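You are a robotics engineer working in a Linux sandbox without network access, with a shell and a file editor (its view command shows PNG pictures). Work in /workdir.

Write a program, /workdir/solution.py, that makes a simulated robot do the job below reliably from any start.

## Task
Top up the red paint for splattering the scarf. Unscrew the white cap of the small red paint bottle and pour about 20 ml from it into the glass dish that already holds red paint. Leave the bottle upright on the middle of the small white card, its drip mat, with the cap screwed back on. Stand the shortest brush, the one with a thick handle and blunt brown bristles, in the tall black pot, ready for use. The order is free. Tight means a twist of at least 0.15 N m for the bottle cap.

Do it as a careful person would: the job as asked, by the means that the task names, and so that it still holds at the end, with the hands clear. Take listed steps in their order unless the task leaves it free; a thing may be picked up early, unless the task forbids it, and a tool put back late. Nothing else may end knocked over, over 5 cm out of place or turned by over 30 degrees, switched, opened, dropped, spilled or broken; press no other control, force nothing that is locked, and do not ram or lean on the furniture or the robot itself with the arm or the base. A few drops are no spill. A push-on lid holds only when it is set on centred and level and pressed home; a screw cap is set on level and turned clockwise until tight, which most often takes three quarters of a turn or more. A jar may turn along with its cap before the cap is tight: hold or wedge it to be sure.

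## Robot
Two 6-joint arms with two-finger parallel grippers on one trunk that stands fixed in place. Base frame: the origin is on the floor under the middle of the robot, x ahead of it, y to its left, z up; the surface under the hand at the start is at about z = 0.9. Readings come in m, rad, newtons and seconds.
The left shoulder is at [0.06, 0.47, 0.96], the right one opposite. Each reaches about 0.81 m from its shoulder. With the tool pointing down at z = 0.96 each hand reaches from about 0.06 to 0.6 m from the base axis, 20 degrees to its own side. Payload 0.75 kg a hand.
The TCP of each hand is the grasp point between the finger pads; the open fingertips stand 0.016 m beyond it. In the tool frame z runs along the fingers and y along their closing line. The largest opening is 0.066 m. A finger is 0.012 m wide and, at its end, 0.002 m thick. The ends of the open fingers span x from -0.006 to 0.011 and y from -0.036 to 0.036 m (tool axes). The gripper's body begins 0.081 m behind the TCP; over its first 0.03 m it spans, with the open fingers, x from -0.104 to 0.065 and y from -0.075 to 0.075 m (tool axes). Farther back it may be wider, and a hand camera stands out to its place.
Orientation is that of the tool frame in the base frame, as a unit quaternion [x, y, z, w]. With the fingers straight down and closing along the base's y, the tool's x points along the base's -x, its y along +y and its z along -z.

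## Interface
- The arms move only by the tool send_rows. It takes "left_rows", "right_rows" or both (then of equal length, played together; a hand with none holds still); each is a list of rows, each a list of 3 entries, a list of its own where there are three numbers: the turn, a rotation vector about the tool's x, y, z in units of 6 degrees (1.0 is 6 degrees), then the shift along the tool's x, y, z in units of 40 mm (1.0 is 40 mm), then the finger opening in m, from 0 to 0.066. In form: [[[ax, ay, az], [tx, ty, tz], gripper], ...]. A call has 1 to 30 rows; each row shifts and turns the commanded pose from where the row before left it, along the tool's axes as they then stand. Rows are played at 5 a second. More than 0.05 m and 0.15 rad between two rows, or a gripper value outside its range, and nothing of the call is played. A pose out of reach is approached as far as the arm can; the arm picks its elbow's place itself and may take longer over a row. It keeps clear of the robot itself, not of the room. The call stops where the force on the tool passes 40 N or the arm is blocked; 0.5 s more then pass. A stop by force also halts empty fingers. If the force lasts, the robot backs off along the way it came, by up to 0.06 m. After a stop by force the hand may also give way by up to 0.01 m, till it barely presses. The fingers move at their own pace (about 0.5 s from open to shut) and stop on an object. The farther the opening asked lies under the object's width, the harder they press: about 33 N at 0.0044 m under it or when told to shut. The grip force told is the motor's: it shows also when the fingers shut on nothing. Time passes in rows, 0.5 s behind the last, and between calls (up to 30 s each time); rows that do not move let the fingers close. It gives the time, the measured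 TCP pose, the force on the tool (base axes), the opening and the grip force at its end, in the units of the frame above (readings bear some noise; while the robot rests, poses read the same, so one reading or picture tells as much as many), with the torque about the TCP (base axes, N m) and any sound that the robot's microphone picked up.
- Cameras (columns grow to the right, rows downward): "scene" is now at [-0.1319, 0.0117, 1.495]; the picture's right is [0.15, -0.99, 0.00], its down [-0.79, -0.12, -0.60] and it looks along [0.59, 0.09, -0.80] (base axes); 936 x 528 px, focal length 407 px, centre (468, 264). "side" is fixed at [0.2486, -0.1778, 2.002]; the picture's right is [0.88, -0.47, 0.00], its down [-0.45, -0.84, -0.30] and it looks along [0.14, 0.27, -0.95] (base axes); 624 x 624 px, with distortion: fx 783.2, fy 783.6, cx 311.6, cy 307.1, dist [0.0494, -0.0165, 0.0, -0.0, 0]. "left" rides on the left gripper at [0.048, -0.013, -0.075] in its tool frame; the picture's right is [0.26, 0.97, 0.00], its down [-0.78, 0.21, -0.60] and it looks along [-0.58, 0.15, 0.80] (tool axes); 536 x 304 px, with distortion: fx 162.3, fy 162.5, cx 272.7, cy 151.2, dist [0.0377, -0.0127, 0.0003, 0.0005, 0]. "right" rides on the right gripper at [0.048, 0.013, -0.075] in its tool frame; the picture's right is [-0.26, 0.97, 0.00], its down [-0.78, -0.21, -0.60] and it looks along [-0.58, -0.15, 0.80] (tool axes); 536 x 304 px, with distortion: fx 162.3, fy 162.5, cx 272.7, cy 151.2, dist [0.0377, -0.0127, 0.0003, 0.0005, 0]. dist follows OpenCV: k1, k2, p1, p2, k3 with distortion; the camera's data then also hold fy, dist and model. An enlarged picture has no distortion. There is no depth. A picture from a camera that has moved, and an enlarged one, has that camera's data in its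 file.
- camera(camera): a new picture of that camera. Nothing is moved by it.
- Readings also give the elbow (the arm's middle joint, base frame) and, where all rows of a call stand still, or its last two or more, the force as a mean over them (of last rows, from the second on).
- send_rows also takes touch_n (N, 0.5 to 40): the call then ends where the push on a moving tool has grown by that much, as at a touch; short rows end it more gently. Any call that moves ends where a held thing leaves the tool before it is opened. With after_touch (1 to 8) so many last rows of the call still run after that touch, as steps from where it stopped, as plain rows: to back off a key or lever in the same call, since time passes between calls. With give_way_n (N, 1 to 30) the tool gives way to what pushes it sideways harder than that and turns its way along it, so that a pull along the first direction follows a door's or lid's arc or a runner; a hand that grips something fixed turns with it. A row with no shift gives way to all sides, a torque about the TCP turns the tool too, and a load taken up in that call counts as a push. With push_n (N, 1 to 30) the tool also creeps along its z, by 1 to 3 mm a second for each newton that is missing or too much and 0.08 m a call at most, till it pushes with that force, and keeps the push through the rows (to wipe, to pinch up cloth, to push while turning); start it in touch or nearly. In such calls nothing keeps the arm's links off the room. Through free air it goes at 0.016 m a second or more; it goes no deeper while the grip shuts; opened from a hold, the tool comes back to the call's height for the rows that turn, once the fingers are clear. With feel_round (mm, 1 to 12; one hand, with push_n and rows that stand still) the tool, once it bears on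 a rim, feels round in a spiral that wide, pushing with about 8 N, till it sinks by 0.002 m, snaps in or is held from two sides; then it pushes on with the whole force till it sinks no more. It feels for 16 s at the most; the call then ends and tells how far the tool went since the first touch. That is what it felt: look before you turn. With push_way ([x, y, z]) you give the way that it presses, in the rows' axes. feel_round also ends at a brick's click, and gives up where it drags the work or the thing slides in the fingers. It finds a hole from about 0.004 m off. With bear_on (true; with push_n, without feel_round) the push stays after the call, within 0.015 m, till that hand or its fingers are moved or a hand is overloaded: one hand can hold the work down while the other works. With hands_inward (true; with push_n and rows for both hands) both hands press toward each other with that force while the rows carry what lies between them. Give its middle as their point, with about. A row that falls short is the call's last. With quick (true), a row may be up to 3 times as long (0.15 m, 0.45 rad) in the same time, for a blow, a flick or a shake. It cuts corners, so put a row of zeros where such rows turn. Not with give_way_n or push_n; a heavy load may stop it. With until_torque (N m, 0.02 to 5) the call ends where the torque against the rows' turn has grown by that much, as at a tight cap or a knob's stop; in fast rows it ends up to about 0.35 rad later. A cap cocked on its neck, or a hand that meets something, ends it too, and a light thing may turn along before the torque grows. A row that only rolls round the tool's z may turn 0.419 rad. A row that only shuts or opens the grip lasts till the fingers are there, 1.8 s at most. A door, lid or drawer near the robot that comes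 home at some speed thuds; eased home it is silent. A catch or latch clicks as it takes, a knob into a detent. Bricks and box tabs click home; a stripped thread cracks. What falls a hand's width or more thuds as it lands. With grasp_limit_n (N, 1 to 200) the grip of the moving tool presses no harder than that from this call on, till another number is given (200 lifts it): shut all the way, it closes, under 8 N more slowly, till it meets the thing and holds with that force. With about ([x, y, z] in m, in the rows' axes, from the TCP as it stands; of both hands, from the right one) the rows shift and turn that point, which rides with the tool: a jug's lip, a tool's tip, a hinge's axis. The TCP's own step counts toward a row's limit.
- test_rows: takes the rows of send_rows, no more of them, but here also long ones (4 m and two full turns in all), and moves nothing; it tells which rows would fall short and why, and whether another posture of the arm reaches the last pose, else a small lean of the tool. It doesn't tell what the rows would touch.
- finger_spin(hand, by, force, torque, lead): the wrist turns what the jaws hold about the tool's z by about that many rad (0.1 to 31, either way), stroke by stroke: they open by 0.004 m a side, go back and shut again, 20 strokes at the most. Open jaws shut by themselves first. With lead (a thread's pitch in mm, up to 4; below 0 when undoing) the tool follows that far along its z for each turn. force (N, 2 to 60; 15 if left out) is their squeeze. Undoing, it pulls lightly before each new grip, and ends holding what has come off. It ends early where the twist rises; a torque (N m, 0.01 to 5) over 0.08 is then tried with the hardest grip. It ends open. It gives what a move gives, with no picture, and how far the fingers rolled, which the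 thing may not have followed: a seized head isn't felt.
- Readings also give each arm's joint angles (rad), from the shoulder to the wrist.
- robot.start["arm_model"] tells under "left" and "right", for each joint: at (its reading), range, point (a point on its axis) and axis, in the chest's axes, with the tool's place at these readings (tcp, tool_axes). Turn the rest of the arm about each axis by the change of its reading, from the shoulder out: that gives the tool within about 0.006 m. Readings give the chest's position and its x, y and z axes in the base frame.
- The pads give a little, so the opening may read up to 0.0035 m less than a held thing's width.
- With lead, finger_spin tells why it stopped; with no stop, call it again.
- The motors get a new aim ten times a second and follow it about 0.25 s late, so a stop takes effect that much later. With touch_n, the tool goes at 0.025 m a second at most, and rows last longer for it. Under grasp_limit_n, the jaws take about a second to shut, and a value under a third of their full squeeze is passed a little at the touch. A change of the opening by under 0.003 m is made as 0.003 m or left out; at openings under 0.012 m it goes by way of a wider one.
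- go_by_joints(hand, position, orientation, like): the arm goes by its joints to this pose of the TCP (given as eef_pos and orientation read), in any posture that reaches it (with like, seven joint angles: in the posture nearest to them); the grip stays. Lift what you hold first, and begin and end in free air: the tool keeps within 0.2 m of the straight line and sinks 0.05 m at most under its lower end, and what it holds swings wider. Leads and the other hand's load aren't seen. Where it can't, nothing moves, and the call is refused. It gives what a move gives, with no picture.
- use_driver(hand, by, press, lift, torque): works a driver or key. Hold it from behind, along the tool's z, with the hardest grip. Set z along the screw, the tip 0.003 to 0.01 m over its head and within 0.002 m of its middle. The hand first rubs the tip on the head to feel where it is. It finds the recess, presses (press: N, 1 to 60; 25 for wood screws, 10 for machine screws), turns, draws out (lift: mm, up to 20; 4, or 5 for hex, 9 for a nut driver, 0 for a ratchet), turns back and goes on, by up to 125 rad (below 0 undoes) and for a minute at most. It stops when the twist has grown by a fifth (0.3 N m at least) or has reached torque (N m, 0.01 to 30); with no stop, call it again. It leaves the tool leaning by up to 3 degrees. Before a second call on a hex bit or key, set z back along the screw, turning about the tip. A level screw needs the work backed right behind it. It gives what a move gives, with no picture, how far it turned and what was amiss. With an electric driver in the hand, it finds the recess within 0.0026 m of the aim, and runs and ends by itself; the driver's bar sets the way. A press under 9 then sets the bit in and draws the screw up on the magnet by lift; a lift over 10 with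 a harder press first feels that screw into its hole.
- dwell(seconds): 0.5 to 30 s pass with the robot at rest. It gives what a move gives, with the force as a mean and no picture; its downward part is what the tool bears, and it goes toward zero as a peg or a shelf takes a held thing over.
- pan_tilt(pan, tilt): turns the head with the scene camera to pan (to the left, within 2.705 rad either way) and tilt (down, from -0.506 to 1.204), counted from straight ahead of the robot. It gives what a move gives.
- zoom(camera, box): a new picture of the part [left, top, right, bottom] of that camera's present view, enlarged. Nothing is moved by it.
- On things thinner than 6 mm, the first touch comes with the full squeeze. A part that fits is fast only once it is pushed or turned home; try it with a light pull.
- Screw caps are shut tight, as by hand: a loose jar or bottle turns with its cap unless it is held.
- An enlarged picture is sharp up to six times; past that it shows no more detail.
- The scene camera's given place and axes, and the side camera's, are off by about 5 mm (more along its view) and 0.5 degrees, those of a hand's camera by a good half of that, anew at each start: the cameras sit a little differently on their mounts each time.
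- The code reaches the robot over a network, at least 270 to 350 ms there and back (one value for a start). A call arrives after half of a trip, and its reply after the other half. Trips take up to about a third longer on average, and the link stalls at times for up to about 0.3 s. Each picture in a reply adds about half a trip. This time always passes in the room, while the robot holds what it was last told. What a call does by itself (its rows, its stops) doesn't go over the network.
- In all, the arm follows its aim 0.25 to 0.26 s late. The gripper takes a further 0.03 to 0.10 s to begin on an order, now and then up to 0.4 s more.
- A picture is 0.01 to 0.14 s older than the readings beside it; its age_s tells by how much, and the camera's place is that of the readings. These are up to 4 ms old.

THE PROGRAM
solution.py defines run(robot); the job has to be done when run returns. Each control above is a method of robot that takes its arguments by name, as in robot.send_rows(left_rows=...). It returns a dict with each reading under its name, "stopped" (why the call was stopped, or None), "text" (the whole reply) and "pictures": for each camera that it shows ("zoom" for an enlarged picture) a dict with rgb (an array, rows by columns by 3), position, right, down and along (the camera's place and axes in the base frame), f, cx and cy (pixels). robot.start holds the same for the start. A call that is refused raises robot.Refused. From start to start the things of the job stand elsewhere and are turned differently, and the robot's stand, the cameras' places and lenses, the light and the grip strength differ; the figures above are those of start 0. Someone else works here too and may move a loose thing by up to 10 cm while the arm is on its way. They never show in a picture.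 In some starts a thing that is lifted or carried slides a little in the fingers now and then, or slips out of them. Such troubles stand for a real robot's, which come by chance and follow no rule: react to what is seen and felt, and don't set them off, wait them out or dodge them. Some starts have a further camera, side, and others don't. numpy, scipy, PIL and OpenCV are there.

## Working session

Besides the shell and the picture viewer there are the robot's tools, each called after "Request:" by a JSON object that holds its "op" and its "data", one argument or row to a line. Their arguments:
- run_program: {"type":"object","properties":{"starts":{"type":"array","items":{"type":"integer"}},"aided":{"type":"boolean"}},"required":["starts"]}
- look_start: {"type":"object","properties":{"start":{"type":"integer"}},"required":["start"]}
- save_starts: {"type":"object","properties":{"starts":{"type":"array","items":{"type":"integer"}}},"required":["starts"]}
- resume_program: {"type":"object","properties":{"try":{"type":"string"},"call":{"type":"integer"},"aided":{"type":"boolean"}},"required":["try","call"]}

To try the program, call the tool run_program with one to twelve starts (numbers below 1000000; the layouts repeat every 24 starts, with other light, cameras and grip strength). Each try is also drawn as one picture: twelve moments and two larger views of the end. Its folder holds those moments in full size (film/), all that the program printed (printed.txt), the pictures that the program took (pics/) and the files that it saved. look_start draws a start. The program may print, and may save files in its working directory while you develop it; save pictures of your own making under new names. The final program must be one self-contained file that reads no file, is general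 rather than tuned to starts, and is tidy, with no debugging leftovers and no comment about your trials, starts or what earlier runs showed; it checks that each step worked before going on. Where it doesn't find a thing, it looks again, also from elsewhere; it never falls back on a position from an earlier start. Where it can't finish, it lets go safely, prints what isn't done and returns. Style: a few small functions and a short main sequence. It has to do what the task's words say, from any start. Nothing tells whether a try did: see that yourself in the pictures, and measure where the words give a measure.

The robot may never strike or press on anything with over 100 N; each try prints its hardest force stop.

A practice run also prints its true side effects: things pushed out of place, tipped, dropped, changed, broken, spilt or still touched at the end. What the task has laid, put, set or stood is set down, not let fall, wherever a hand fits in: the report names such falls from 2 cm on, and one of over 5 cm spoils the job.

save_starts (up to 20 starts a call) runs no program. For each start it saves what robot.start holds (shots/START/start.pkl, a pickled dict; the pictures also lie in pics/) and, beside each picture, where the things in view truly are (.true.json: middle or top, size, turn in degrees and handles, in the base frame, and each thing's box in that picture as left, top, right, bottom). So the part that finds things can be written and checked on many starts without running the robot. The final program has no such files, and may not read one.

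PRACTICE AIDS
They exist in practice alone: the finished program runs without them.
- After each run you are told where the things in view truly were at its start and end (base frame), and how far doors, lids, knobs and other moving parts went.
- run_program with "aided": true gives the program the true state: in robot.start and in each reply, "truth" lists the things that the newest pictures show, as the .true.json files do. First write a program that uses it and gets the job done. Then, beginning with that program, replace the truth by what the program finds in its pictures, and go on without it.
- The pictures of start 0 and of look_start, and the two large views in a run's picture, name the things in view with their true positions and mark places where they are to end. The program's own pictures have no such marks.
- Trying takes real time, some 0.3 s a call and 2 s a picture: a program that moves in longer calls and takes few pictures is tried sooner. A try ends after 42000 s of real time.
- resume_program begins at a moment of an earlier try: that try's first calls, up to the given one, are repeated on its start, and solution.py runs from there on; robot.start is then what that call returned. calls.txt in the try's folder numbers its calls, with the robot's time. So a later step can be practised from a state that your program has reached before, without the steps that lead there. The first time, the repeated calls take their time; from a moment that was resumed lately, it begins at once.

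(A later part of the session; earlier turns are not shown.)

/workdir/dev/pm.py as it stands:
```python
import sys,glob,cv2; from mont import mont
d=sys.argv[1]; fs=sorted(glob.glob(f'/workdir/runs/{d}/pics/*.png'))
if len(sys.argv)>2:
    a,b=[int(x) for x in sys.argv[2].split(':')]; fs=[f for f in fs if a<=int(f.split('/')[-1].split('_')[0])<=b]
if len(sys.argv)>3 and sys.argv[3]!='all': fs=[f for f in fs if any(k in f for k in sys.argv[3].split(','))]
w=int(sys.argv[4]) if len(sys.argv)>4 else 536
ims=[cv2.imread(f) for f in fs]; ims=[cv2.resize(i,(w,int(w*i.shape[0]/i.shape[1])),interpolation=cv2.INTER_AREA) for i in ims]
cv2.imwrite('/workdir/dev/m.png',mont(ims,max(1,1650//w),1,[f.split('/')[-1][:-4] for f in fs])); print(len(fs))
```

```bash
cd /workdir; grep -v 'search\|line' runs/030_start4/printed.txt | cut -c1-230
```

```text
== c0293_pour call 293 t None
[303] pour plan 0.014 0.03264 [ 0. 30.]
[307] level 0.907 [[16.9 11.51] [23.4 4.571] [26.9 9.534]]
[307] poured 0
[310] base 1.5 0.9278
[310] held body [ 5.1 -0.9  4.3 -0.5 62.7 -4.4] 0.7213 [true [ -4.4   1.8 -11.9] 3]
[313] dish below 0 0
[315] tilt 76 [-1.2  0.7  0.3 -5.5 -0.2 -3.2] [[0.516 0.128 0.97] -76 75]
[317] level 0.907 [[17 11.72] [26.9 9.651]]
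[317] poured 0.1798
[320] base -5.5 0.9923
[320] held body [ -4.   -0.7  -3.6   0.1 -48.9   7. ] 0.754 [true [  3.1   1.4 -13.4] 3]
[323] dish below 0 0
[325] tilt 82 [-2.9  0.2 -1.4  0.6  0.9 -3.2] [[0.521 0.13 0.971] -68 83]
[327] level 0.907 [[17 11.4] [23.1 4.649] [26.9 9.511]]
[327] poured 0.1716
[330] base -4 0.982
[330] held body [-4.1 -0.3 -0.5 -0.2 -9.2  5.4] 0.8372 [true [  3.3   0.9 -13.6] 3]
[333] dish below 0 0
[335] tilt 88 [-0.5  0.4 -0.8  1.3  8.5 -2.7] [[0.52 0.129 0.974] -61 90]
[337] level 0.907 [[20.5 12.8] [26.9 9.653]]
[337] poured 11.04
[340] base -3.5 0.9661
[340] held body [-2.5 -0.3 -0.5 -0.2 -5.3  4.9] 0.7955 [true [  3.4   1.4 -13.2] 3]
[343] dish below 0 0
[345] tilt 91.38 [-0.2  0.3  0.  -0.2 -0.5  1.6] [[0.52 0.129 0.976] -57 94]
[347] level 0.8837 [[22.7 12.5] [26.8 9.646]]
[347] poured 17.94
[350] base -4.5 0.9728
[350] held body [ 1.6  0.3  0.7  0.2 12.4 -3.4] 0.7656 [true [  4.1   1.1 -12.9] 3]
[356] base -3 0.9563
[356] held body [ -1.7  -0.3  -1.8  -0.2 -29.9   6.2] 0.6842 [true [  3.7   3.4 -14.8] 3]
[366] sink left 11.19 [-0.236 -0.193 -0.32 ] n=4 (0.1 -1.0 26.2) (0.1 0.4 26.8) (0.1 0.3 27.0) (0.1 0.3 27.1)
[372] regrip [-6.2  3.2] 0.75 [[0.27 -0.053 0.947] -107 0]
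[376] pour plan 0.01271 0.03262 [ 0. 45.]
[380] level 0.907 [[22.8 12.54] [26.8 9.594]]
[380] poured 18.09
== c0380_close_bottle call 380 t 725.5
[386] base -1.5 0.8466
[386] held body [  1.4  -0.5   8.9  -0.5 -15.9  -2.1] 0.6818 [true [ -7.3   2.6 -18. ] 1]
[397] sink left 12.87 [-0.482 -0.139  0.142] n=5 (0.1 -1.6 26.6) (-0.0 0.0 26.9) (-0.0 0.1 27.0) (-0.0 0.1 27.0) (-0.0 0.2 26.9)
[403] regrip [-9.2  0.9] 0.75 [[0.261 -0.052 0.947] -106 0]
[406] held cap [ -1.5  -1.   -2.    0.5 -12.3  -0.1] 0.9213 [true [-5.2  1.5  4.1] 1]
[422] sink right 7.199 [0.195 0.436 0.01 ] n=5 (-0.3 0.1 17.1) (-0.1 0.2 17.1) (0.1 0.4 17.2) (0.1 0.5 17.2) (0.1 0.4 17.4)
[427] pair [0.7788 0.9007] [ 1.3  0.8 53.9] [-0.004  0.007  1.   ] [-0.016 -0.017  1.   ] 0.9002
[444] sink right 0 [-0.169 -0.272  0.14 ] n=17 (-0.3 0.3 12.8) (-0.2 0.1 10.0) (-0.4 0.1 7.8) (1.0 -0.4 6.0) (0.5 -0.1 2.6) (-0.1 -0.1 1.3) (-0.1 -0.3 -0.1)
[449] pair [0.7077 0.8654] [-0.2 -0.5 24.6] [-0.008  0.009  1.   ] [-0.011 -0.01   1.   ] 0.9004
[458] sink right 6.519 [ 0.153  0.284 -0.046] n=8 (-0.1 0.1 22.9) (-0.4 0.7 21.0) (-0.5 0.6 20.8) (-0.1 0.2 20.8) (-0.1 0.2 20.9) (-0.2 -0.4 19.8) (-0.3 -0.4 19.7)
[463] pair [0.7026 0.902] [-0.1 -0.5 21.5] [-0.008  0.01   1.   ] [-0.014 -0.014  1.   ] 0.9005
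[468] held cap [-1.   0.2 -1.7  0.3 18.6 -0. ] 0.978 [true [-5.2 -3.6  3.8] 0]
[482] sink right 0 [-0.236 -0.574 -0.136] n=8 (0.7 0.1 12.4) (0.1 -0.3 9.7) (-0.1 -0.1 8.2) (0.4 0.7 5.9) (0.2 0.3 3.2) (0.0 0.1 1.1) (-0.5 0.2 -1.8)
[487] pair [0.705 0.8903] [-0.2  0.8 31.2] [-0.006  0.001  1.   ] [0.007 0.005 1.   ] 0.9008
[494] sink right 2.24 [-0.149  0.08  -0.056] n=7 (-0.3 0.9 4.9) (0.7 0.5 4.8) (-0.7 0.4 4.3) (0.1 -0.6 1.7) (0.2 -0.5 0.4) (0.4 -0.1 0.3) (0.2 -0.1 -0.7)
[499] pair [0.7194 0.8889] [-0.2 -0.4 24.7] [-0.006  0.004  1.   ] [-0.     0.004  1.   ] 0.9006
[512] sink right 7.196 [-0.239  0.409 -0.065] n=12 (-0.5 -0.1 16.8) (-0.7 -0.1 16.7) (-0.6 -0.2 15.9) (-0.3 -0.1 15.8) (0.1 -0.0 15.6) (0.5 -0.2 15.4) (0.4 -0.2 15.3)
[517] pair [0.6891 0.88] [ 0.2 -0.6 17.7] [-0.007  0.005  1.   ] [-0.014  0.008  1.   ] 0.9001
[522] held cap [-0.8 -0.2 -1.4 -1.1 -2.5  0. ] 0.989 [true [-5.2 -3.9  3.7] 2]
[542] sink right 0 [ 0.074 -0.576 -0.005] n=9 (0.5 0.2 8.1) (0.3 0.2 7.0) (-0.9 0.1 5.8) (-0.8 -0.1 4.6) (1.1 0.1 4.5) (0.7 -0.2 2.3) (-1.3 0.3 -1.6)
[547] pair [0.71 0.8782] [-0.9  0.3 32.3] [0.003 0.001 1.   ] [0.003 0.003 1.   ] 0.9002
[558] sink right 6.146 [ 0.111  0.392 -0.077] n=11 (-0.5 0.1 4.5) (-0.4 0.2 3.5) (-0.7 0.2 2.3) (-0.1 0.5 1.5) (0.1 0.2 1.5) (0.0 -0.4 0.1) (0.2 -0.1 -0.8)
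[563] pair [0.7143 0.875] [ 0.4 -0.4 23.6] [-0.006  0.006  1.   ] [-0.004  0.     1.   ] 0.9002
[580] sink right 7.441 [ 0.111  0.04  -0.007] n=16 (-0.2 -0.2 13.7) (-0.1 0.1 12.0) (-0.1 0.0 11.6) (-0.2 -0.1 9.9) (-0.3 -0.3 9.4) (-0.4 -0.4 9.3) (-0.2 0.0 9.1)
[585] pair [0.6492 0.8701] [0.9 0.1 9.6] [-0.02   0.001  1.   ] [ 0.    -0.007  1.   ] 0.9013
[590] held cap [-1.3 -0.  -1.5 -0.3  0.3  0. ] 0.9778 [true [-5.1 -3.6  3.6] 1]
[604] sink right 0 [ 0.093 -0.791 -0.11 ] n=7 (-0.7 0.1 14.2) (0.6 0.3 13.8) (0.3 -0.1 10.5) (0.5 0.1 9.3) (0.5 -0.4 4.4) (-0.1 0.5 3.3) (-0.6 0.4 -1.7)
[609] pair [0.7588 0.8947] [-0.7  0.7 33.1] [-0.001 -0.     1.   ] [0.006 0.003 1.   ] 0.9003
[617] sink right 2.228 [-0.182  0.184 -0.062] n=8 (-0.5 0.4 8.3) (-0.5 0.1 6.0) (-0.5 0.3 5.4) (-0.5 -0.3 2.9) (-0.4 -0.2 1.7) (0.1 0.2 1.3) (0.2 0.1 -0.0)
[622] pair [0.7113 0.8824] [ 0.4 -0.3 24.1] [-0.009  0.006  1.   ] [0.003 0.003 1.   ] 0.9004
[640] sink right 6.634 [ 0.178  0.177 -0.235] n=17 (-0.5 -0.0 13.9) (-0.4 -0.1 11.9) (-0.5 -0.4 10.1) (-0.5 -0.3 10.0) (-0.4 0.7 9.5) (-0.1 0.0 8.4) (-0.3 0.2 7.6)
[645] pair [0.6578 0.8867] [ 1.2 -0.4 10.4] [-0.011 -0.004  1.   ] [-0.008  0.005  1.   ] 0.9004
[650] held cap [-0.5  0.  -1.7 -0.4  0.7  0. ] 0.9889 [true [-4.8 -3.6  3.8] 2]
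[670] sink right 0.7743 [-0.335 -0.039 -0.028] n=14 (-0.4 -0.0 8.2) (-0.1 0.3 7.0) (-0.1 0.3 6.7) (-0.4 0.2 3.4) (-0.4 0.2 3.2) (-0.2 0.2 1.1) (-0.1 0.3 -0.2)
[675] pair [0.715 0.8645] [-0.3  0.1 32.6] [-0.004  0.001  1.   ] [-0.006  0.004  1.   ] 0.9005
[681] sink right 0 [-0.087 -0.148 -0.205] n=6 (-0.7 -0.2 7.3) (0.0 0.5 7.5) (0.0 0.5 4.5) (-0.3 -0.0 2.2) (-0.1 -0.2 0.7) (-0.3 -0.5 -1.5)
[686] pair [0.7047 0.8903] [ 0.4 -0.6 23.3] [-0.009 -0.001  1.   ] [-0.007  0.007  1.   ] 0.8999
[704] sink right 7.114 [-0.037  0.112 -0.119] n=17 (0.5 -0.2 10.1) (0.5 -0.3 10.1) (-0.4 0.3 9.8) (-0.5 0.3 9.8) (-0.2 0.2 8.6) (0.0 -0.3 7.6) (0.1 -0.4 7.4)
[709] pair [0.6417 0.8836] [ 0.2 -0.6  8. ] [-0.006 -0.004  1.   ] [-0.013  0.014  1.   ] 0.9002
[714] held cap [-1.  -0.3 -1.6 -2.1 -2.8  0.1] 0.9677 [true [-4.8 -3.4  3.6] 2]
[731] sink right 0 [-0.053 -0.397 -0.124] n=11 (0.4 0.4 8.7) (0.8 -0.2 8.2) (0.5 -0.1 7.2) (0.5 0.1 5.9) (-0.3 0.0 3.3) (-0.3 0.2 1.7) (-0.4 0.6 -2.3)
[736] pair [0.6985 0.8654] [-0.2  0.2 29.7] [0.001 0.    1.   ] [-0.003  0.01   1.   ] 0.9008
[743] sink right 1.772 [-0.142  0.085 -0.061] n=7 (-0.4 0.2 4.1) (-0.1 1.0 3.9) (0.1 0.7 3.7) (-0.3 -0.5 1.2) (-0.1 -0.6 1.3) (-0.1 -0.6 1.2) (0.0 -0.4 -2.6)
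[748] pair [0.6804 0.8808] [ 0.1 -0.9 22.4] [-0.007 -0.004  1.   ] [-0.009  0.007  1.   ] 0.9004
[762] sink right 6.745 [ 0.157  0.29  -0.091] n=13 (-0.3 -0.2 17.3) (-0.4 -0.1 15.8) (-0.3 -0.3 14.3) (0.1 0.1 13.5) (0.1 0.3 13.3) (-0.4 0.2 12.2) (-0.3 -0.0 11.3)
[767] pair [0.6492 0.8235] [-0.5 -0.3 13. ] [-0.011 -0.002  1.   ] [-0.008  0.002  1.   ] 0.8996
close_bottle: the cap does not go onto the neck
== c0771_close_bottle call 771 t 1146.3
[782] regrip [-0.481  0.606] 0.7931 [[0.261 -0.051 0.947] -104 1]
[785] held cap [-1.6 -0.6 -1.6 -0.8 -4.5  0. ] 0.9333 [true [-4.8  1.3  4.5] 0]
[805] sink right 7.073 [ 0.224  0.051 -0.042] n=10 (-0.4 -0.0 11.0) (-0.5 -0.3 9.1) (-0.3 0.1 9.0) (-0.2 -0.1 9.0) (0.1 0.4 8.6) (0.0 0.4 8.5) (-0.0 0.6 8.6)
[810] pair [0.7837 0.9013] [ 0.7 -0.  43.3] [-0.001 -0.01   1.   ] [-0.018  0.004  1.   ] 0.9003
[824] sink right 0.7081 [-0.196 -0.161 -0.004] n=14 (-0.2 0.6 10.9) (-0.4 -0.1 7.7) (-0.0 -0.3 6.7) (0.7 0.3 4.7) (0.1 -0.2 1.1) (0.2 -0.2 0.3) (0.2 -0.1 -0.8)
[829] pair [0.7436 0.9079] [ 0.1 -0.4 24.1] [-0.006 -0.006  1.   ] [-0.017  0.006  1.   ] 0.9
[850] sink right 7.055 [ 0.004  0.002 -0.029] n=20 (-0.3 -0.4 9.5) (-0.2 -0.6 7.9) (0.2 -0.6 6.8) (-0.1 -0.4 5.5) (0.2 1.0 5.3) (-0.8 0.3 4.2) (-0.8 0.3 4.2)
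[855] pair [0.6138 0.8658] [-0.3 -0.3  6.8] [-0.006 -0.001  1.   ] [-0.02  0.01  1.  ] 0.8988
[860] held cap [-1.  -0.5 -2.2 -2.5  3.8  0.1] 0.9457 [true [-5.1 -3.4  4.4] 2]
[873] sink right 0 [-0.139 -0.259 -0.099] n=6 (0.8 -0.9 12.8) (0.9 -0.5 10.3) (0.7 -0.7 8.6) (-0.9 1.0 3.9) (-0.7 0.9 3.7) (0.7 -0.5 -0.6)
[878] pair [0.6699 0.8993] [ 1.4 -0.3 32.4] [-0.005 -0.015  1.   ] [-0.012  0.015  1.   ] 0.8992
[886] sink right 2.29 [-0.077 -0.137 -0.059] n=8 (0.4 -0.1 7.9) (0.1 -0.2 7.6) (-0.1 -0.4 5.6) (-0.6 0.9 4.0) (-0.5 0.6 1.4) (-0.3 0.7 1.2) (-0.4 -0.2 -0.7)
[891] pair [0.6834 0.9013] [-0.1 -0.6 23.9] [-0.018 -0.017  1.   ] [-0.011  0.009  1.   ] 0.899
[903] sink right 7.618 [-0.332  0.39  -0.054] n=11 (-0.2 0.1 18.5) (-0.1 0.2 16.9) (-0.2 0.1 16.8) (-0.3 0.1 16.7) (-0.5 0.0 16.4) (-0.8 0.1 16.3) (-0.7 0.3 16.2)
[908] pair [0.6786 0.86] [-0.4 -0.1 17.3] [-0.007 -0.006  1.   ] [-0.021  0.019  1.   ] 0.8999
[913] held cap [-0.9 -0.4 -1.5 -2.8 -0.5  0.1] 0.9667 [true [-5.7 -3.8  4.3] 3]
[928] sink right 0 [-0.289 -0.416 -0.02 ] n=9 (-0.1 0.1 9.9) (0.2 0.5 9.9) (0.3 0.2 7.3) (0.2 0.5 6.6) (0.2 0.2 3.4) (-0.3 -0.1 0.5) (-0.1 0.8 -2.6)
[933] pair [0.7164 0.8766] [-0.1  0.2 30.4] [ 0.002 -0.006  1.   ] [-0.013  0.03   0.999] 0.9003
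[939] sink right 0.5082 [ 0.104  0.036 -0.17 ] n=6 (-0.2 -0.1 4.5) (-0.3 -0.3 3.6) (-0.0 0.2 2.8) (-0.1 -0.1 1.5) (-0.2 -0.2 0.4) (-0.3 -0.2 -1.9)
[944] pair [0.7071 0.8947] [-0.4 -0.6 23. ] [-0.005 -0.017  1.   ] [-0.015  0.018  1.   ] 0.9
[958] sink right 7.344 [-0.058  0.224  0.074] n=13 (0.0 -0.0 17.8) (-0.2 0.1 16.2) (-0.2 -0.4 13.8) (-0.2 -0.1 12.9) (-0.2 -0.1 12.4) (-0.3 -0.2 12.5) (-0.2 -0.2 12.4)
[963] pair [0.6667 0.8414] [-0.2 -0.3 15.7] [-0.005 -0.008  1.   ] [-0.017  0.019  1.   ] 0.8994
[968] held cap [-0.9 -0.2 -1.3 -3.5 -1.5  0.1] 0.978 [true [-5.6 -3.4  4.5] 2]
[981] sink right 0 [-0.333 -0.498 -0.009] n=7 (0.2 0.6 16.1) (0.1 0.2 13.2) (0.1 0.5 12.9) (0.0 0.2 11.3) (-0.2 -0.1 7.5) (-0.2 -0.2 5.7) (-0.0 0.1 -0.1)
[986] pair [0.7171 0.8701] [ 0.9  0.1 32.8] [ 0.003 -0.014  1.   ] [-0.013  0.027  1.   ] 0.9001
[994] sink right 0 [-0.001  0.011 -0.093] n=8 (-0.4 0.3 6.2) (-0.1 -0.0 6.1) (0.0 -0.3 5.0) (0.1 0.0 4.5) (-0.0 0.1 3.3) (-0.3 -0.2 1.1) (-0.0 0.5 -3.2)
[999] pair [0.6769 0.8954] [-0.   0.2 21.5] [-0.007 -0.002  1.   ] [-0.02   0.025  1.   ] 0.8999
[1013] sink right 6.849 [ 0.077  0.143 -0.048] n=13 (-0.6 0.1 15.9) (-0.5 0.4 15.7) (-0.1 -0.5 14.6) (0.1 -0.3 13.2) (-0.1 -0.4 12.0) (0.2 -0.3 10.7) (0.2 -0.3 10.5)
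[1018] pair [0.6597 0.8523] [-0.3 -0.4 12.2] [-0.004  0.003  1.   ] [-0.007  0.019  1.   ] 0.8996
[1023] held cap [-0.7 -0.1 -1.2 -3.3  0.8  0.1] 0.9565 [true [-5.2 -4.1  4.2] 3]
[1036] sink right 0 [-0.561 -0.781 -0.137] n=7 (0.6 0.5 15.0) (0.6 0.3 13.0) (0.6 0.1 11.8) (0.3 -0.4 9.3) (-0.6 0.5 6.3) (-0.3 1.3 3.8) (0.8 -0.6 -0.6)
[1041] pair [0.6683 0.8758] [ 1.6 -0.7 32.6] [-0.002  0.006  1.   ] [-0.006  0.035  0.999] 0.9004
[1051] sink right 4.927 [-0.091  0.34  -0.063] n=10 (0.2 -0.3 6.1) (-0.2 -0.3 5.2) (-0.3 0.1 5.1) (-0.3 -0.4 2.6) (-0.2 -0.0 2.3) (-0.1 0.2 1.8) (-0.5 0.3 -0.4)
[1056] pair [0.7236 0.8816] [-0.8  0.  24.7] [-0.004 -0.012  1.   ] [-0.016  0.027  1.   ] 0.9002
[1075] sink right 7.179 [-0.282  0.163 -0.01 ] n=18 (-0.3 -0.2 11.4) (-0.6 0.4 11.2) (-0.6 0.4 11.1) (-0.5 0.4 9.9) (-0.4 0.5 8.3) (-0.3 0.1 7.5) (-0.2 -0.0 7.4)
[1080] pair [0.6546 0.8986] [ 0.5 -0.5  9. ] [-0.006 -0.006  1.   ] [-0.018  0.039  0.999] 0.9007
[1085] held cap [ -0.1  -0.1  -1.5  -1.7 -56.    0. ] 0.883 [true [-4.8 -3.2  4.2] 4]
[1100] sink right 7.069 [ 0.159  0.216 -0.1  ] n=9 (0.0 -0.4 17.1) (0.1 0.2 16.9) (0.2 0.4 16.5) (0.3 0.0 15.2) (-0.5 -0.7 12.6) (-0.8 -0.6 12.5) (-0.8 -0.4 12.3)
[1105] pair [0.7596 0.8667] [-0.8 -0.1 48.5] [-0.003 -0.006  1.   ] [-0.059 -0.001  0.998] 0.9004
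[1125] sink right 0 [-0.082 -0.14   0.167] n=20 (-0.4 -0.3 8.3) (-0.3 0.1 7.1) (-0.2 0.0 6.0) (-0.1 0.3 5.4) (-0.1 -0.1 1.6) (-0.4 -0.2 0.0) (-0.4 0.4 -3.1)
[1130] pair [0.6751 0.9085] [-0.6  0.2 21.5] [ 0.001 -0.     1.   ] [-0.062  0.008  0.998] 0.9
[1149] sink right 6.928 [-0.104 -0.031 -0.022] n=18 (-0.3 -0.1 8.9) (-0.1 0.4 8.6) (-0.5 0.1 6.3) (-0.6 -0.1 4.7) (-0.4 0.3 4.6) (-0.0 0.3 4.2) (0.5 0.1 3.9)
[1154] pair [0.6283 0.831] [-0.2 -0.8  5.2] [ 0.012 -0.003  1.   ] [-0.049  0.015  0.999] 0.9001
[1155] tighten 2.995 0.01912 False
[1156] tighten 5.275 0.06186 False
[1160] tighten 8.267 0.1299 False
[1161] send_rows STOPPED: stopped in row 11 (right hand): the torque grew by the amount asked; the commanded pose is now the measured one
[1162] tighten 9.302 0.2857 True
[1167] pair [0.5486 0.8661] [-1.8 -0.3 -0.9] [-0.025  0.034  0.999] [-0.048  0.015  0.999] 0.9008
== c1170_free_hands call 1170 t 1604.4
== c1179_place_bottle call 1179 t 1645.3
[1190] look bottle [-0.4 -1.5 -0.  -0.  -0.  -0. ] 0.8247
[1197] look bottle [-0.143 -0.009 -0.    -0.    -0.     0.   ] 0.6562
[1206] grasp bottle left 0.0294 17.8
[1211] held bottle [-0.6 -0.   2.2 -7.3 -6.8  3.3] 0.8305 [true [19.8 -4.7 36.4] 1]
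[1215] held bottle [-0.1 -0.5  0.3 -1.8 -3.3  0.9] 0.8723 [true [21.3 -1.6 38.6] 1]
[1233] sink left 11.48 [0.487 0.328 0.242] n=14 (1.2 -0.4 16.7) (0.7 0.1 12.1) (0.4 0.7 11.2) (0.3 0.4 8.5) (0.3 0.5 6.3) (0.7 0.2 4.2) (0.1 -0.8 2.4)
[1245] on card 1.931
The job is done.
```

```bash
cd /workdir/dev; ls ../runs/030_start4/pics | grep left.png | head -12 | paste -sd' '; python pm.py 030_start4 0:420 left 410
```

```text
1000_left.png 1019_left.png 1042_left.png 1055_left.png 1075_left.png 1098_left.png 1113_left.png 1138_left.png 1163_left.png 1188_left.png 1212_left.png 1226_left.png
10
```

View /workdir/dev/m.png

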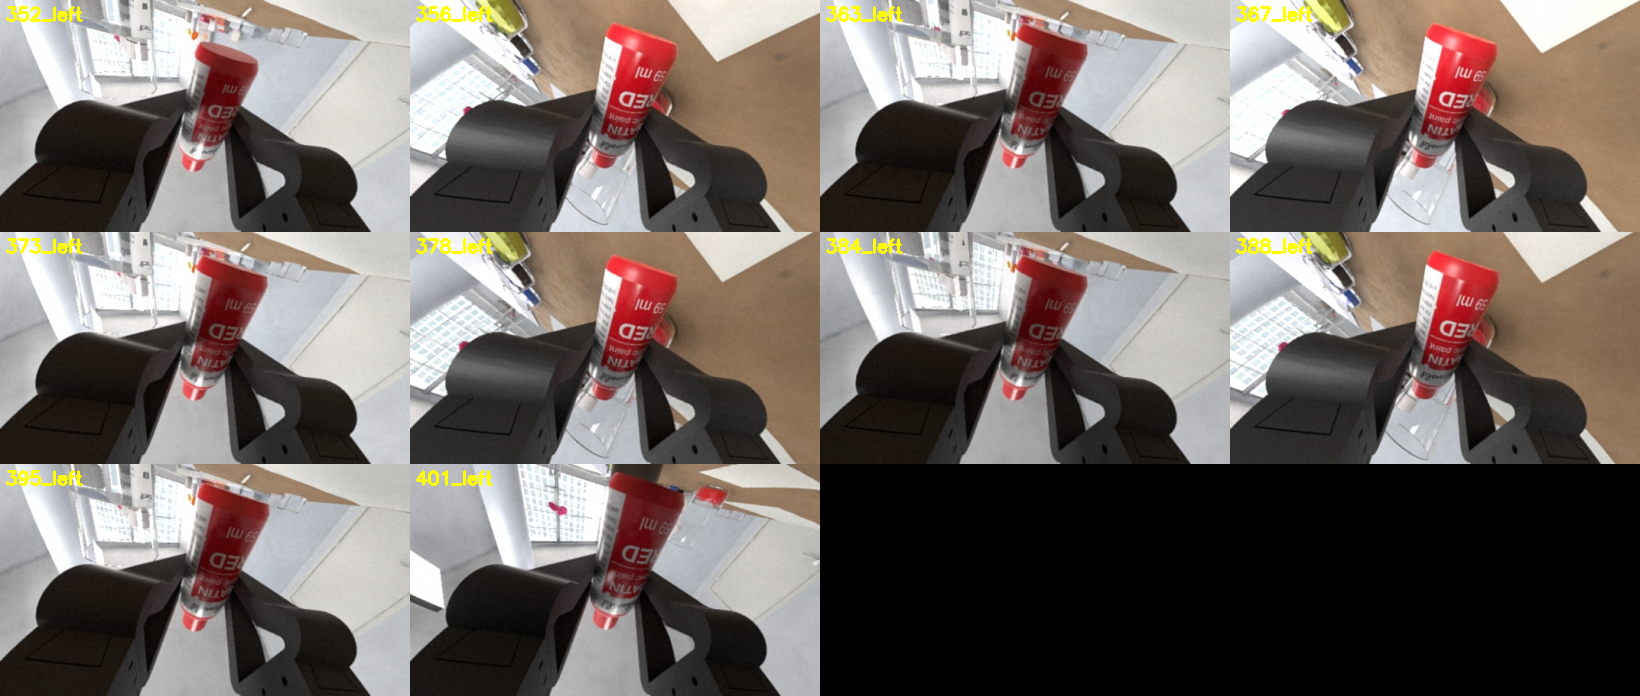

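```bash
cd /workdir && wc -l src/*.py dev/*.py && cat src/a_geometry.py src/d_arm.py
```

```text
   166 src/a_geometry.py
   191 src/b_vision.py
    88 src/c_things.py
   182 src/d_arm.py
   311 src/e_cell.py
   127 src/f_moves.py
   135 src/g_brush.py
    93 src/h_bottle.py
   190 src/i_cap.py
   121 src/j_pour.py
    63 src/k_main.py
     8 dev/build.py
     3 dev/core.py
    43 dev/core_old.py
    22 dev/e1.py
    17 dev/e2.py
    32 dev/e3.py
    34 dev/e4.py
    35 dev/e5.py
    36 dev/e6.py
    15 dev/e7.py
    15 dev/e8.py
    57 dev/efit.py
     7 dev/fm.py
    79 dev/hooks.py
    53 dev/lib0.py
     7 dev/m1.py
    13 dev/mont.py
    21 dev/off.py
     8 dev/pm.py
    15 dev/t1.py
    17 dev/t10.py
    20 dev/t11.py
    32 dev/t12.py
    17 dev/t13.py
    16 dev/t14.py
    11 dev/t15.py
    11 dev/t16.py
    17 dev/t17.py
    40 dev/t18.py
    39 dev/t19.py
    17 dev/t2.py
    42 dev/t20.py
     8 dev/t21.py
    12 dev/t3.py
     6 dev/t4.py
     9 dev/t5.py
     8 dev/t6.py
     6 dev/t7.py
    12 dev/t8.py
    16 dev/t9.py
    36 dev/x1.py
    18 dev/x2.py
  2597 total
from contextlib import closing, suppress
from copy import copy
from itertools import product

import cv2
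import numpy as np
from scipy.spatial.distance import cdist
from scipy.spatial.transform import Rotation

# ---------------------------------------------------------------- geometry

MM = 0.001
DEG = np.pi / 180
TABLE = 0.9
UP = np.array([0.0, 0.0, 1.0])


def unit(v):
    return v / np.linalg.norm(v, axis=-1, keepdims=True)


def shift(x=0.0, y=0.0, z=0.0):
    T = np.eye(4)
    T[:3, 3] = x, y, z
    return T


def turn(axis, angle):
    """Rotation about the x (0), y (1) or z (2) axis as a 4 x 4 pose."""
    T, i, j = np.eye(4), (axis + 1) % 3, (axis + 2) % 3
    T[i, i] = T[j, j] = np.cos(angle)
    T[j, i] = np.sin(angle)
    T[i, j] = -T[j, i]
    return T


def motion(v):
    """Pose from a shift and a rotation vector."""
    T = shift(*v[:3])
    T[:3, :3] = cv2.Rodrigues(np.asarray(v[3:6], float))[0]
    return T


def twist(T):
    """Shift and rotation vector of a pose."""
    return np.r_[T[:3, 3], Rotation.from_matrix(T[:3, :3]).as_rotvec()]


def inv(T):
    out = np.eye(4)
    out[:3, :3] = T[:3, :3].T
    out[:3, 3] = -T[:3, 3] @ T[:3, :3]
    return out


def apply(T, points):
    return points @ T[:3, :3].T + T[:3, 3]


def angle_between(a, b):
    return np.arccos(np.clip(unit(a) @ unit(b), -1, 1))


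def apart(A, B):
    """The distance between two poses, seen from above."""
    return np.linalg.norm(A[:2, 3] - B[:2, 3])


def between(A, B, step, turn_step):
    """Poses on the straight way from A (left out) to B."""
    v = twist(inv(A) @ B)
    n = int(max(1, np.ceil(np.linalg.norm(v[:3]) / step), np.ceil(np.linalg.norm(v[3:]) / turn_step)))
    return [A @ motion(v * (i + 1) / n) for i in range(n)]


def above(T, height):
    return shift(z=height) @ T


def behind(T, distance):
    return T @ shift(z=-distance)


def upright(T, place):
    """The pose stood upright at a place, without turning it about the vertical."""
    return shift(*place[:3, 3]) @ turn(2, np.arctan2(T[1, 0] - T[0, 1], T[0, 0] + T[1, 1]))


def grid(xs, ys, zs):
    """All combinations of the coordinates, given in mm."""
    return np.stack(np.meshgrid(xs, ys, zs), -1).reshape(-1, 3) * MM


def circle(radius, z, n=12):
    a = np.arange(n) * 2 * np.pi / n
    return np.stack([radius * np.cos(a), radius * np.sin(a), z + 0 * a], 1) * MM


def balls(points, radius):
    return np.c_[points, np.full(len(points), radius * MM)]


def carry(T, spheres):
    return np.c_[apply(T, spheres[:, :3]), spheres[:, 3]]


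def gaps(spheres, cylinders):
    """Distances between balls and upright cylinders (x, y, radius, top)."""
    side = np.linalg.norm(spheres[:, None, :2] - cylinders[:, :2], axis=2) - cylinders[:, 2]
    over = spheres[:, 2:3] - cylinders[:, 3]
    return np.where((side > 0) & (over > 0), np.hypot(side, over), np.maximum(side, over)) - spheres[:, 3:]


def ball_gap(a, b):
    return (cdist(a[:, :3], b[:, :3]) - a[:, 3:] - b[:, 3]).min()


# ---------------------------------------------------------------- kinematics

SIGN = {"left": -1, "right": 1}
UPPER_ARM, FOREARM, HAND, ELBOW_OFFSET = 0.3059, 0.3, 0.1998, 0.1966
JOINT_LOW = np.array([-3.054, -1.815, 0.035, -3.054, -1.833, -3.054])
JOINT_HIGH = np.array([3.054, 1.222, 3.106, 3.054, 2.199, 3.054])
LINK_TO_TOOL = turn(1, np.pi / 2)


def shoulder(hand):
    return np.array([0.06, -0.47 * SIGN[hand], 0.96])


def tool_pose(point, heading, pitch, roll=0.0):
    """TCP at the point, the fingers pointing along the heading and down by the pitch."""
    return shift(*point) @ turn(2, heading) @ turn(1, pitch) @ turn(0, roll) @ LINK_TO_TOOL


def bearing(hand, point):
    d = point[:2] - shoulder(hand)[:2]
    return np.arctan2(d[1], d[0])


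def links(hand, q):
    """Elbow and wrist points and the tool's pose for six joint angles."""
    s = SIGN[hand]
    base = shift(*shoulder(hand)) @ turn(2, s * q[0])
    elbow = base @ turn(1, q[1] + ELBOW_OFFSET) @ shift(z=UPPER_ARM)
    wrist = elbow @ turn(1, q[2] - ELBOW_OFFSET - np.pi / 2) @ shift(FOREARM)
    tool = wrist @ turn(0, s * q[3]) @ turn(1, q[4]) @ turn(0, s * q[5]) @ shift(HAND) @ LINK_TO_TOOL
    return elbow[:3, 3], wrist[:3, 3], tool


def postures(hand, T):
    """The joint angles, elbow up, that put the tool at T."""
    w = T[:3, 3] - HAND * T[:3, 2] - shoulder(hand)
    d = np.linalg.norm(w)
    if not 0.1 < d < UPPER_ARM + FOREARM:
        return []
    yaw, lean = np.arctan2(w[1], w[0]), np.arctan2(np.hypot(w[0], w[1]), w[2])
    upper = lean - np.arccos((UPPER_ARM**2 + d * d - FOREARM**2) / (2 * UPPER_ARM * d)) - ELBOW_OFFSET
    fore = lean + np.arccos((FOREARM**2 + d * d - UPPER_ARM**2) / (2 * FOREARM * d))
    W = (turn(2, yaw) @ turn(1, fore - np.pi / 2)).T @ T @ LINK_TO_TOOL.T
    s, bend = SIGN[hand], np.arccos(np.clip(W[0, 0], -1, 1))
    found = [np.array([s * yaw, upper, fore - upper, s * np.arctan2(f * W[1, 0], -f * W[2, 0]), f * bend,
                       s * np.arctan2(f * W[0, 1], f * W[0, 2])]) for f in (1, -1)]
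    return [q for q in found if (q > JOINT_LOW).all() and (q < JOINT_HIGH).all()]


# ---------------------------------------------------------------- the arms

OPEN = 0.066
NOTHING = np.zeros((0, 4))
FRICTION = np.array([0.0025, 0.015, 0.008, 0.003, 0.0035, 0.003])


class Trouble(Exception):
    """A step did not work out."""


def finger_balls():
    """One finger, on the +y side of a shut gripper, as balls in the tool's frame."""
    parts = []
    for z in (13.5, 10.5, 7, 3, -1.5, -7, -13, -20, -29, -39, -51, -64):
        low, high, inner, radius = (np.interp(-z, [-16, 42, 58], v)
                                    for v in ([-3, -24, -29], [11, 29, 29], [0, 4, 5], [2, 12, 13]))
        parts.append(balls(grid(np.linspace(low + radius, high - radius, 4), inner + radius, z), radius))
    return np.vstack(parts)


FINGER = finger_balls()
GRIPPER_BODY = np.vstack([
    balls(grid([-7, 7], np.linspace(-63, 63, 9), -90), 17),
    balls(grid([-98, -74], [-12, 12], [-107, -125]), 16),
    balls(grid([-50, -30], 0, -124), 20),
    balls(grid([30, 53], [-13, 13], -87), 15),
    balls(grid(0, 0, [-135, -165, -200]), 38)])


def hand_balls(opening):
    finger = FINGER + [0, opening / 2, 0, 0]
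    return np.vstack([finger, finger * [1, -1, 1, 1], GRIPPER_BODY])


class Arm:
    """One arm. Its joints q are as read; its poses are true ones, as far as its error is known."""

    def __init__(self, robot, hand):
        self.robot, self.hand, self.twin = robot, hand, None
        self.error = np.zeros(15)
        self.grip = self.wide = OPEN
        self.holds, self.in_hand = None, np.eye(4)
        self.take_in(robot.start, np.delete(robot.start[hand + "_joint angles"], 2))

    def take_in(self, reply, aimed=None):
        """Take in a reply's readings. The lag is how far friction holds the joints behind their aim."""
        q = np.delete(reply[self.hand + "_joint angles"], 2)
        self.lag = np.clip((self.q + self.lag if aimed is None else aimed) - q, -FRICTION, FRICTION)
        self.q, self.opening = q, reply[self.hand + "_opening"]
        self.read = shift(*reply[self.hand + "_eef_pos"])
        self.read[:3, :3] = Rotation.from_quat(reply[self.hand + "_orientation"]).as_matrix()
        self.torque = -self.read[:3, 2] @ reply[self.hand + "_moment"]

    def note(self, reply, aimed=None):
        self.take_in(reply, aimed)
        self.twin.take_in(reply)
        return reply["stopped"]

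    def wait(self, seconds=0.5):
        self.note(self.robot.dwell(seconds=seconds))

    def pose_at(self, q):
        return shift(*self.error[6:9]) @ links(self.hand, q + self.error[:6])[2]

    @property
    def pose(self):
        return self.pose_at(self.q) @ inv(links(self.hand, self.q)[2]) @ self.read

    @property
    def thing(self):
        """The pose of what the hand holds."""
        return self.pose @ self.in_hand

    def tool_for(self, pose):
        return pose @ inv(self.in_hand)

    def camera_pose(self, q, read, error):
        """Where the hand's camera truly is, given its read pose, joint offsets, base shift and mount error."""
        true = shift(*error[6:9]) @ links(self.hand, q + error[:6])[2]
        return true @ inv(links(self.hand, q)[2]) @ read @ motion(error[9:])

    def postures(self, T):
        return [q - self.error[:6] for q in postures(self.hand, shift(*-self.error[6:9]) @ T)]

    def follow(self, poses, q=None):
        """Joint angles along the poses, without a jump, or None."""
        path = [self.q if q is None else q]
        for T in poses:
            near = [q for q in self.postures(T) if abs(q - path[-1]).max() < 0.6]
            if not near:
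                return None
            path.append(near[0])
        return path[1:]

    def balls(self, q=None, opening=None, loaded=True):
        """The hand, its load and the forearm as balls (x, y, z, radius)."""
        elbow, wrist, T = links(self.hand, (self.q if q is None else q) + self.error[:6])
        load = carry(self.in_hand, SHAPES[self.holds]) if self.holds and loaded else NOTHING
        hand = np.vstack([hand_balls(opening or self.opening), load])
        return np.vstack([carry(T, hand), balls(np.linspace(wrist, elbow, 7)[1:], 40)]) + np.r_[self.error[6:9], 0]

    def send(self, steps, aimed=None, **options):
        """Play steps (shift and rotation vector) as rows. Gives the reason if they were stopped."""
        rows = [[(v[3:] / (6 * DEG)).tolist(), (v[:3] / 0.04).tolist(), self.grip] for v in steps]
        return self.note(self.robot.send_rows(**{self.hand + "_rows": rows}, **options), aimed)

    def play(self, path, boost=1.0):
        """Go through the joint angles, a row each, aiming ahead of them by the joints' friction."""
        for first in range(0, len(path), 30):
            steps, q, lag = [], self.q, self.lag
            aim = links(self.hand, q + lag)[2]
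            part = path[first:first + 30]
            for i, goal in enumerate(part):
                ahead = part[min(i + 2, len(part) - 1)] - q
                lag = lag + boost * np.clip(abs(ahead) / 0.002 - 0.5, 0, 1) * (FRICTION * np.sign(ahead) - lag)
                q, v = goal, twist(inv(aim) @ links(self.hand, goal + lag)[2])
                steps.append(v / max(1, np.linalg.norm(v[:3]) / 0.049, np.linalg.norm(v[3:]) / 0.149))
                aim = aim @ motion(steps[-1])
            stopped = self.send(steps, q + lag)
            if stopped:
                raise Trouble(f"the {self.hand} arm was stopped ({stopped})")

    def trace(self, poses):
        path = self.follow(poses)
        if path is None:
            raise Trouble(f"the {self.hand} arm cannot follow its way")
        self.play(path)

    def line(self, goal, step=0.01, tolerance=0.005):
        """Move straight to a pose, close in on it, and take back the aim so that the joints do not creep on."""
        self.trace(between(self.pose, goal, step, 6 * step))
        for slack in np.array([0, 0, 0, 0.3, 0.6, 0.9, 1.2, 1.5]) * MM:
            miss = twist(inv(self.pose) @ goal)
            if max(np.linalg.norm(miss[:3]), np.linalg.norm(miss[3:]) / 8) < tolerance + slack:
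                break
            self.play(self.follow([goal]) or [], boost=0.7)
        self.send([twist(inv(links(self.hand, self.q + self.lag)[2]) @ links(self.hand, self.q)[2])], self.q)
        log("line", self.hand, (self.pose[:3, 3] - goal[:3, 3]) / MM)  #D

    def sink(self, goal, step=0.0025, press=0.011):
        """Lower the tool in short steps, steering with arm and wrist, till it is at the goal or trails its aim by press."""
        def nudge(v):
            aimed = self.follow([self.pose_at(self.q + self.lag) @ motion(v)])
            if not aimed or self.send([v], aimed[0]):
                raise Trouble(f"the {self.hand} hand cannot go down")
        height, trail = (self.pose - goal)[2, 3], 0
        while height > 0 and trail < press:
            miss = twist(inv(self.pose) @ above(goal, height))
            aside = 0.7 * miss[:3] / max(1, np.linalg.norm(miss[:3]) / 0.004)
            nudge(np.r_[aside - step * self.pose[2, :3], np.cross(UP, aside) / HAND + 0.3 * miss[3:]])
            before, height = height, (self.pose - goal)[2, 3]
            trail = max(0, trail + step - (before - height))
            TRAIL.append((self.pose - goal)[:3, 3] / MM)  #D
        if trail >= press:
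            nudge(np.r_[(trail - 0.003) * self.pose[2, :3], 0, 0, 0])
        log("sink", self.hand, trail / MM, twist(inv(goal) @ self.pose)[3:] / DEG, trail_text())  #D

    def roll(self, end, pitch=0.0, rate=0.1, **options):
        """Roll the tool towards this reading of its last joint, along a thread, by one call's worth at most."""
        angle = np.clip(end - self.q[5], -30 * rate, 30 * rate)
        count = min(30, int(abs(angle) / rate) + 1)
        step = np.array([0, 0, pitch / (2 * np.pi), 0, 0, 1]) * SIGN[self.hand] * angle / count
        return self.send([step] * count, **options)

    def open(self, opening=None):
        """Open the fingers, by default as wide as they were last."""
        self.grip = self.wide = opening or self.wide
        self.holds = None
        self.send(np.zeros((2, 6)))

    def shut(self, name, force=200):
        self.grip = 0.0
        self.send(np.zeros((2, 6)), grasp_limit_n=force)
        self.check_hold(name)

    def check_hold(self, name=None):
        """Make sure that the fingers are as far apart as the thing is wide."""
        name = name or self.holds
        if not name or abs(self.opening + 2 * MM - WIDTHS[name]) > 0.005:
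            self.holds = None
            raise Trouble(f"the {self.hand} hand does not hold the {name or 'thing'}")
```

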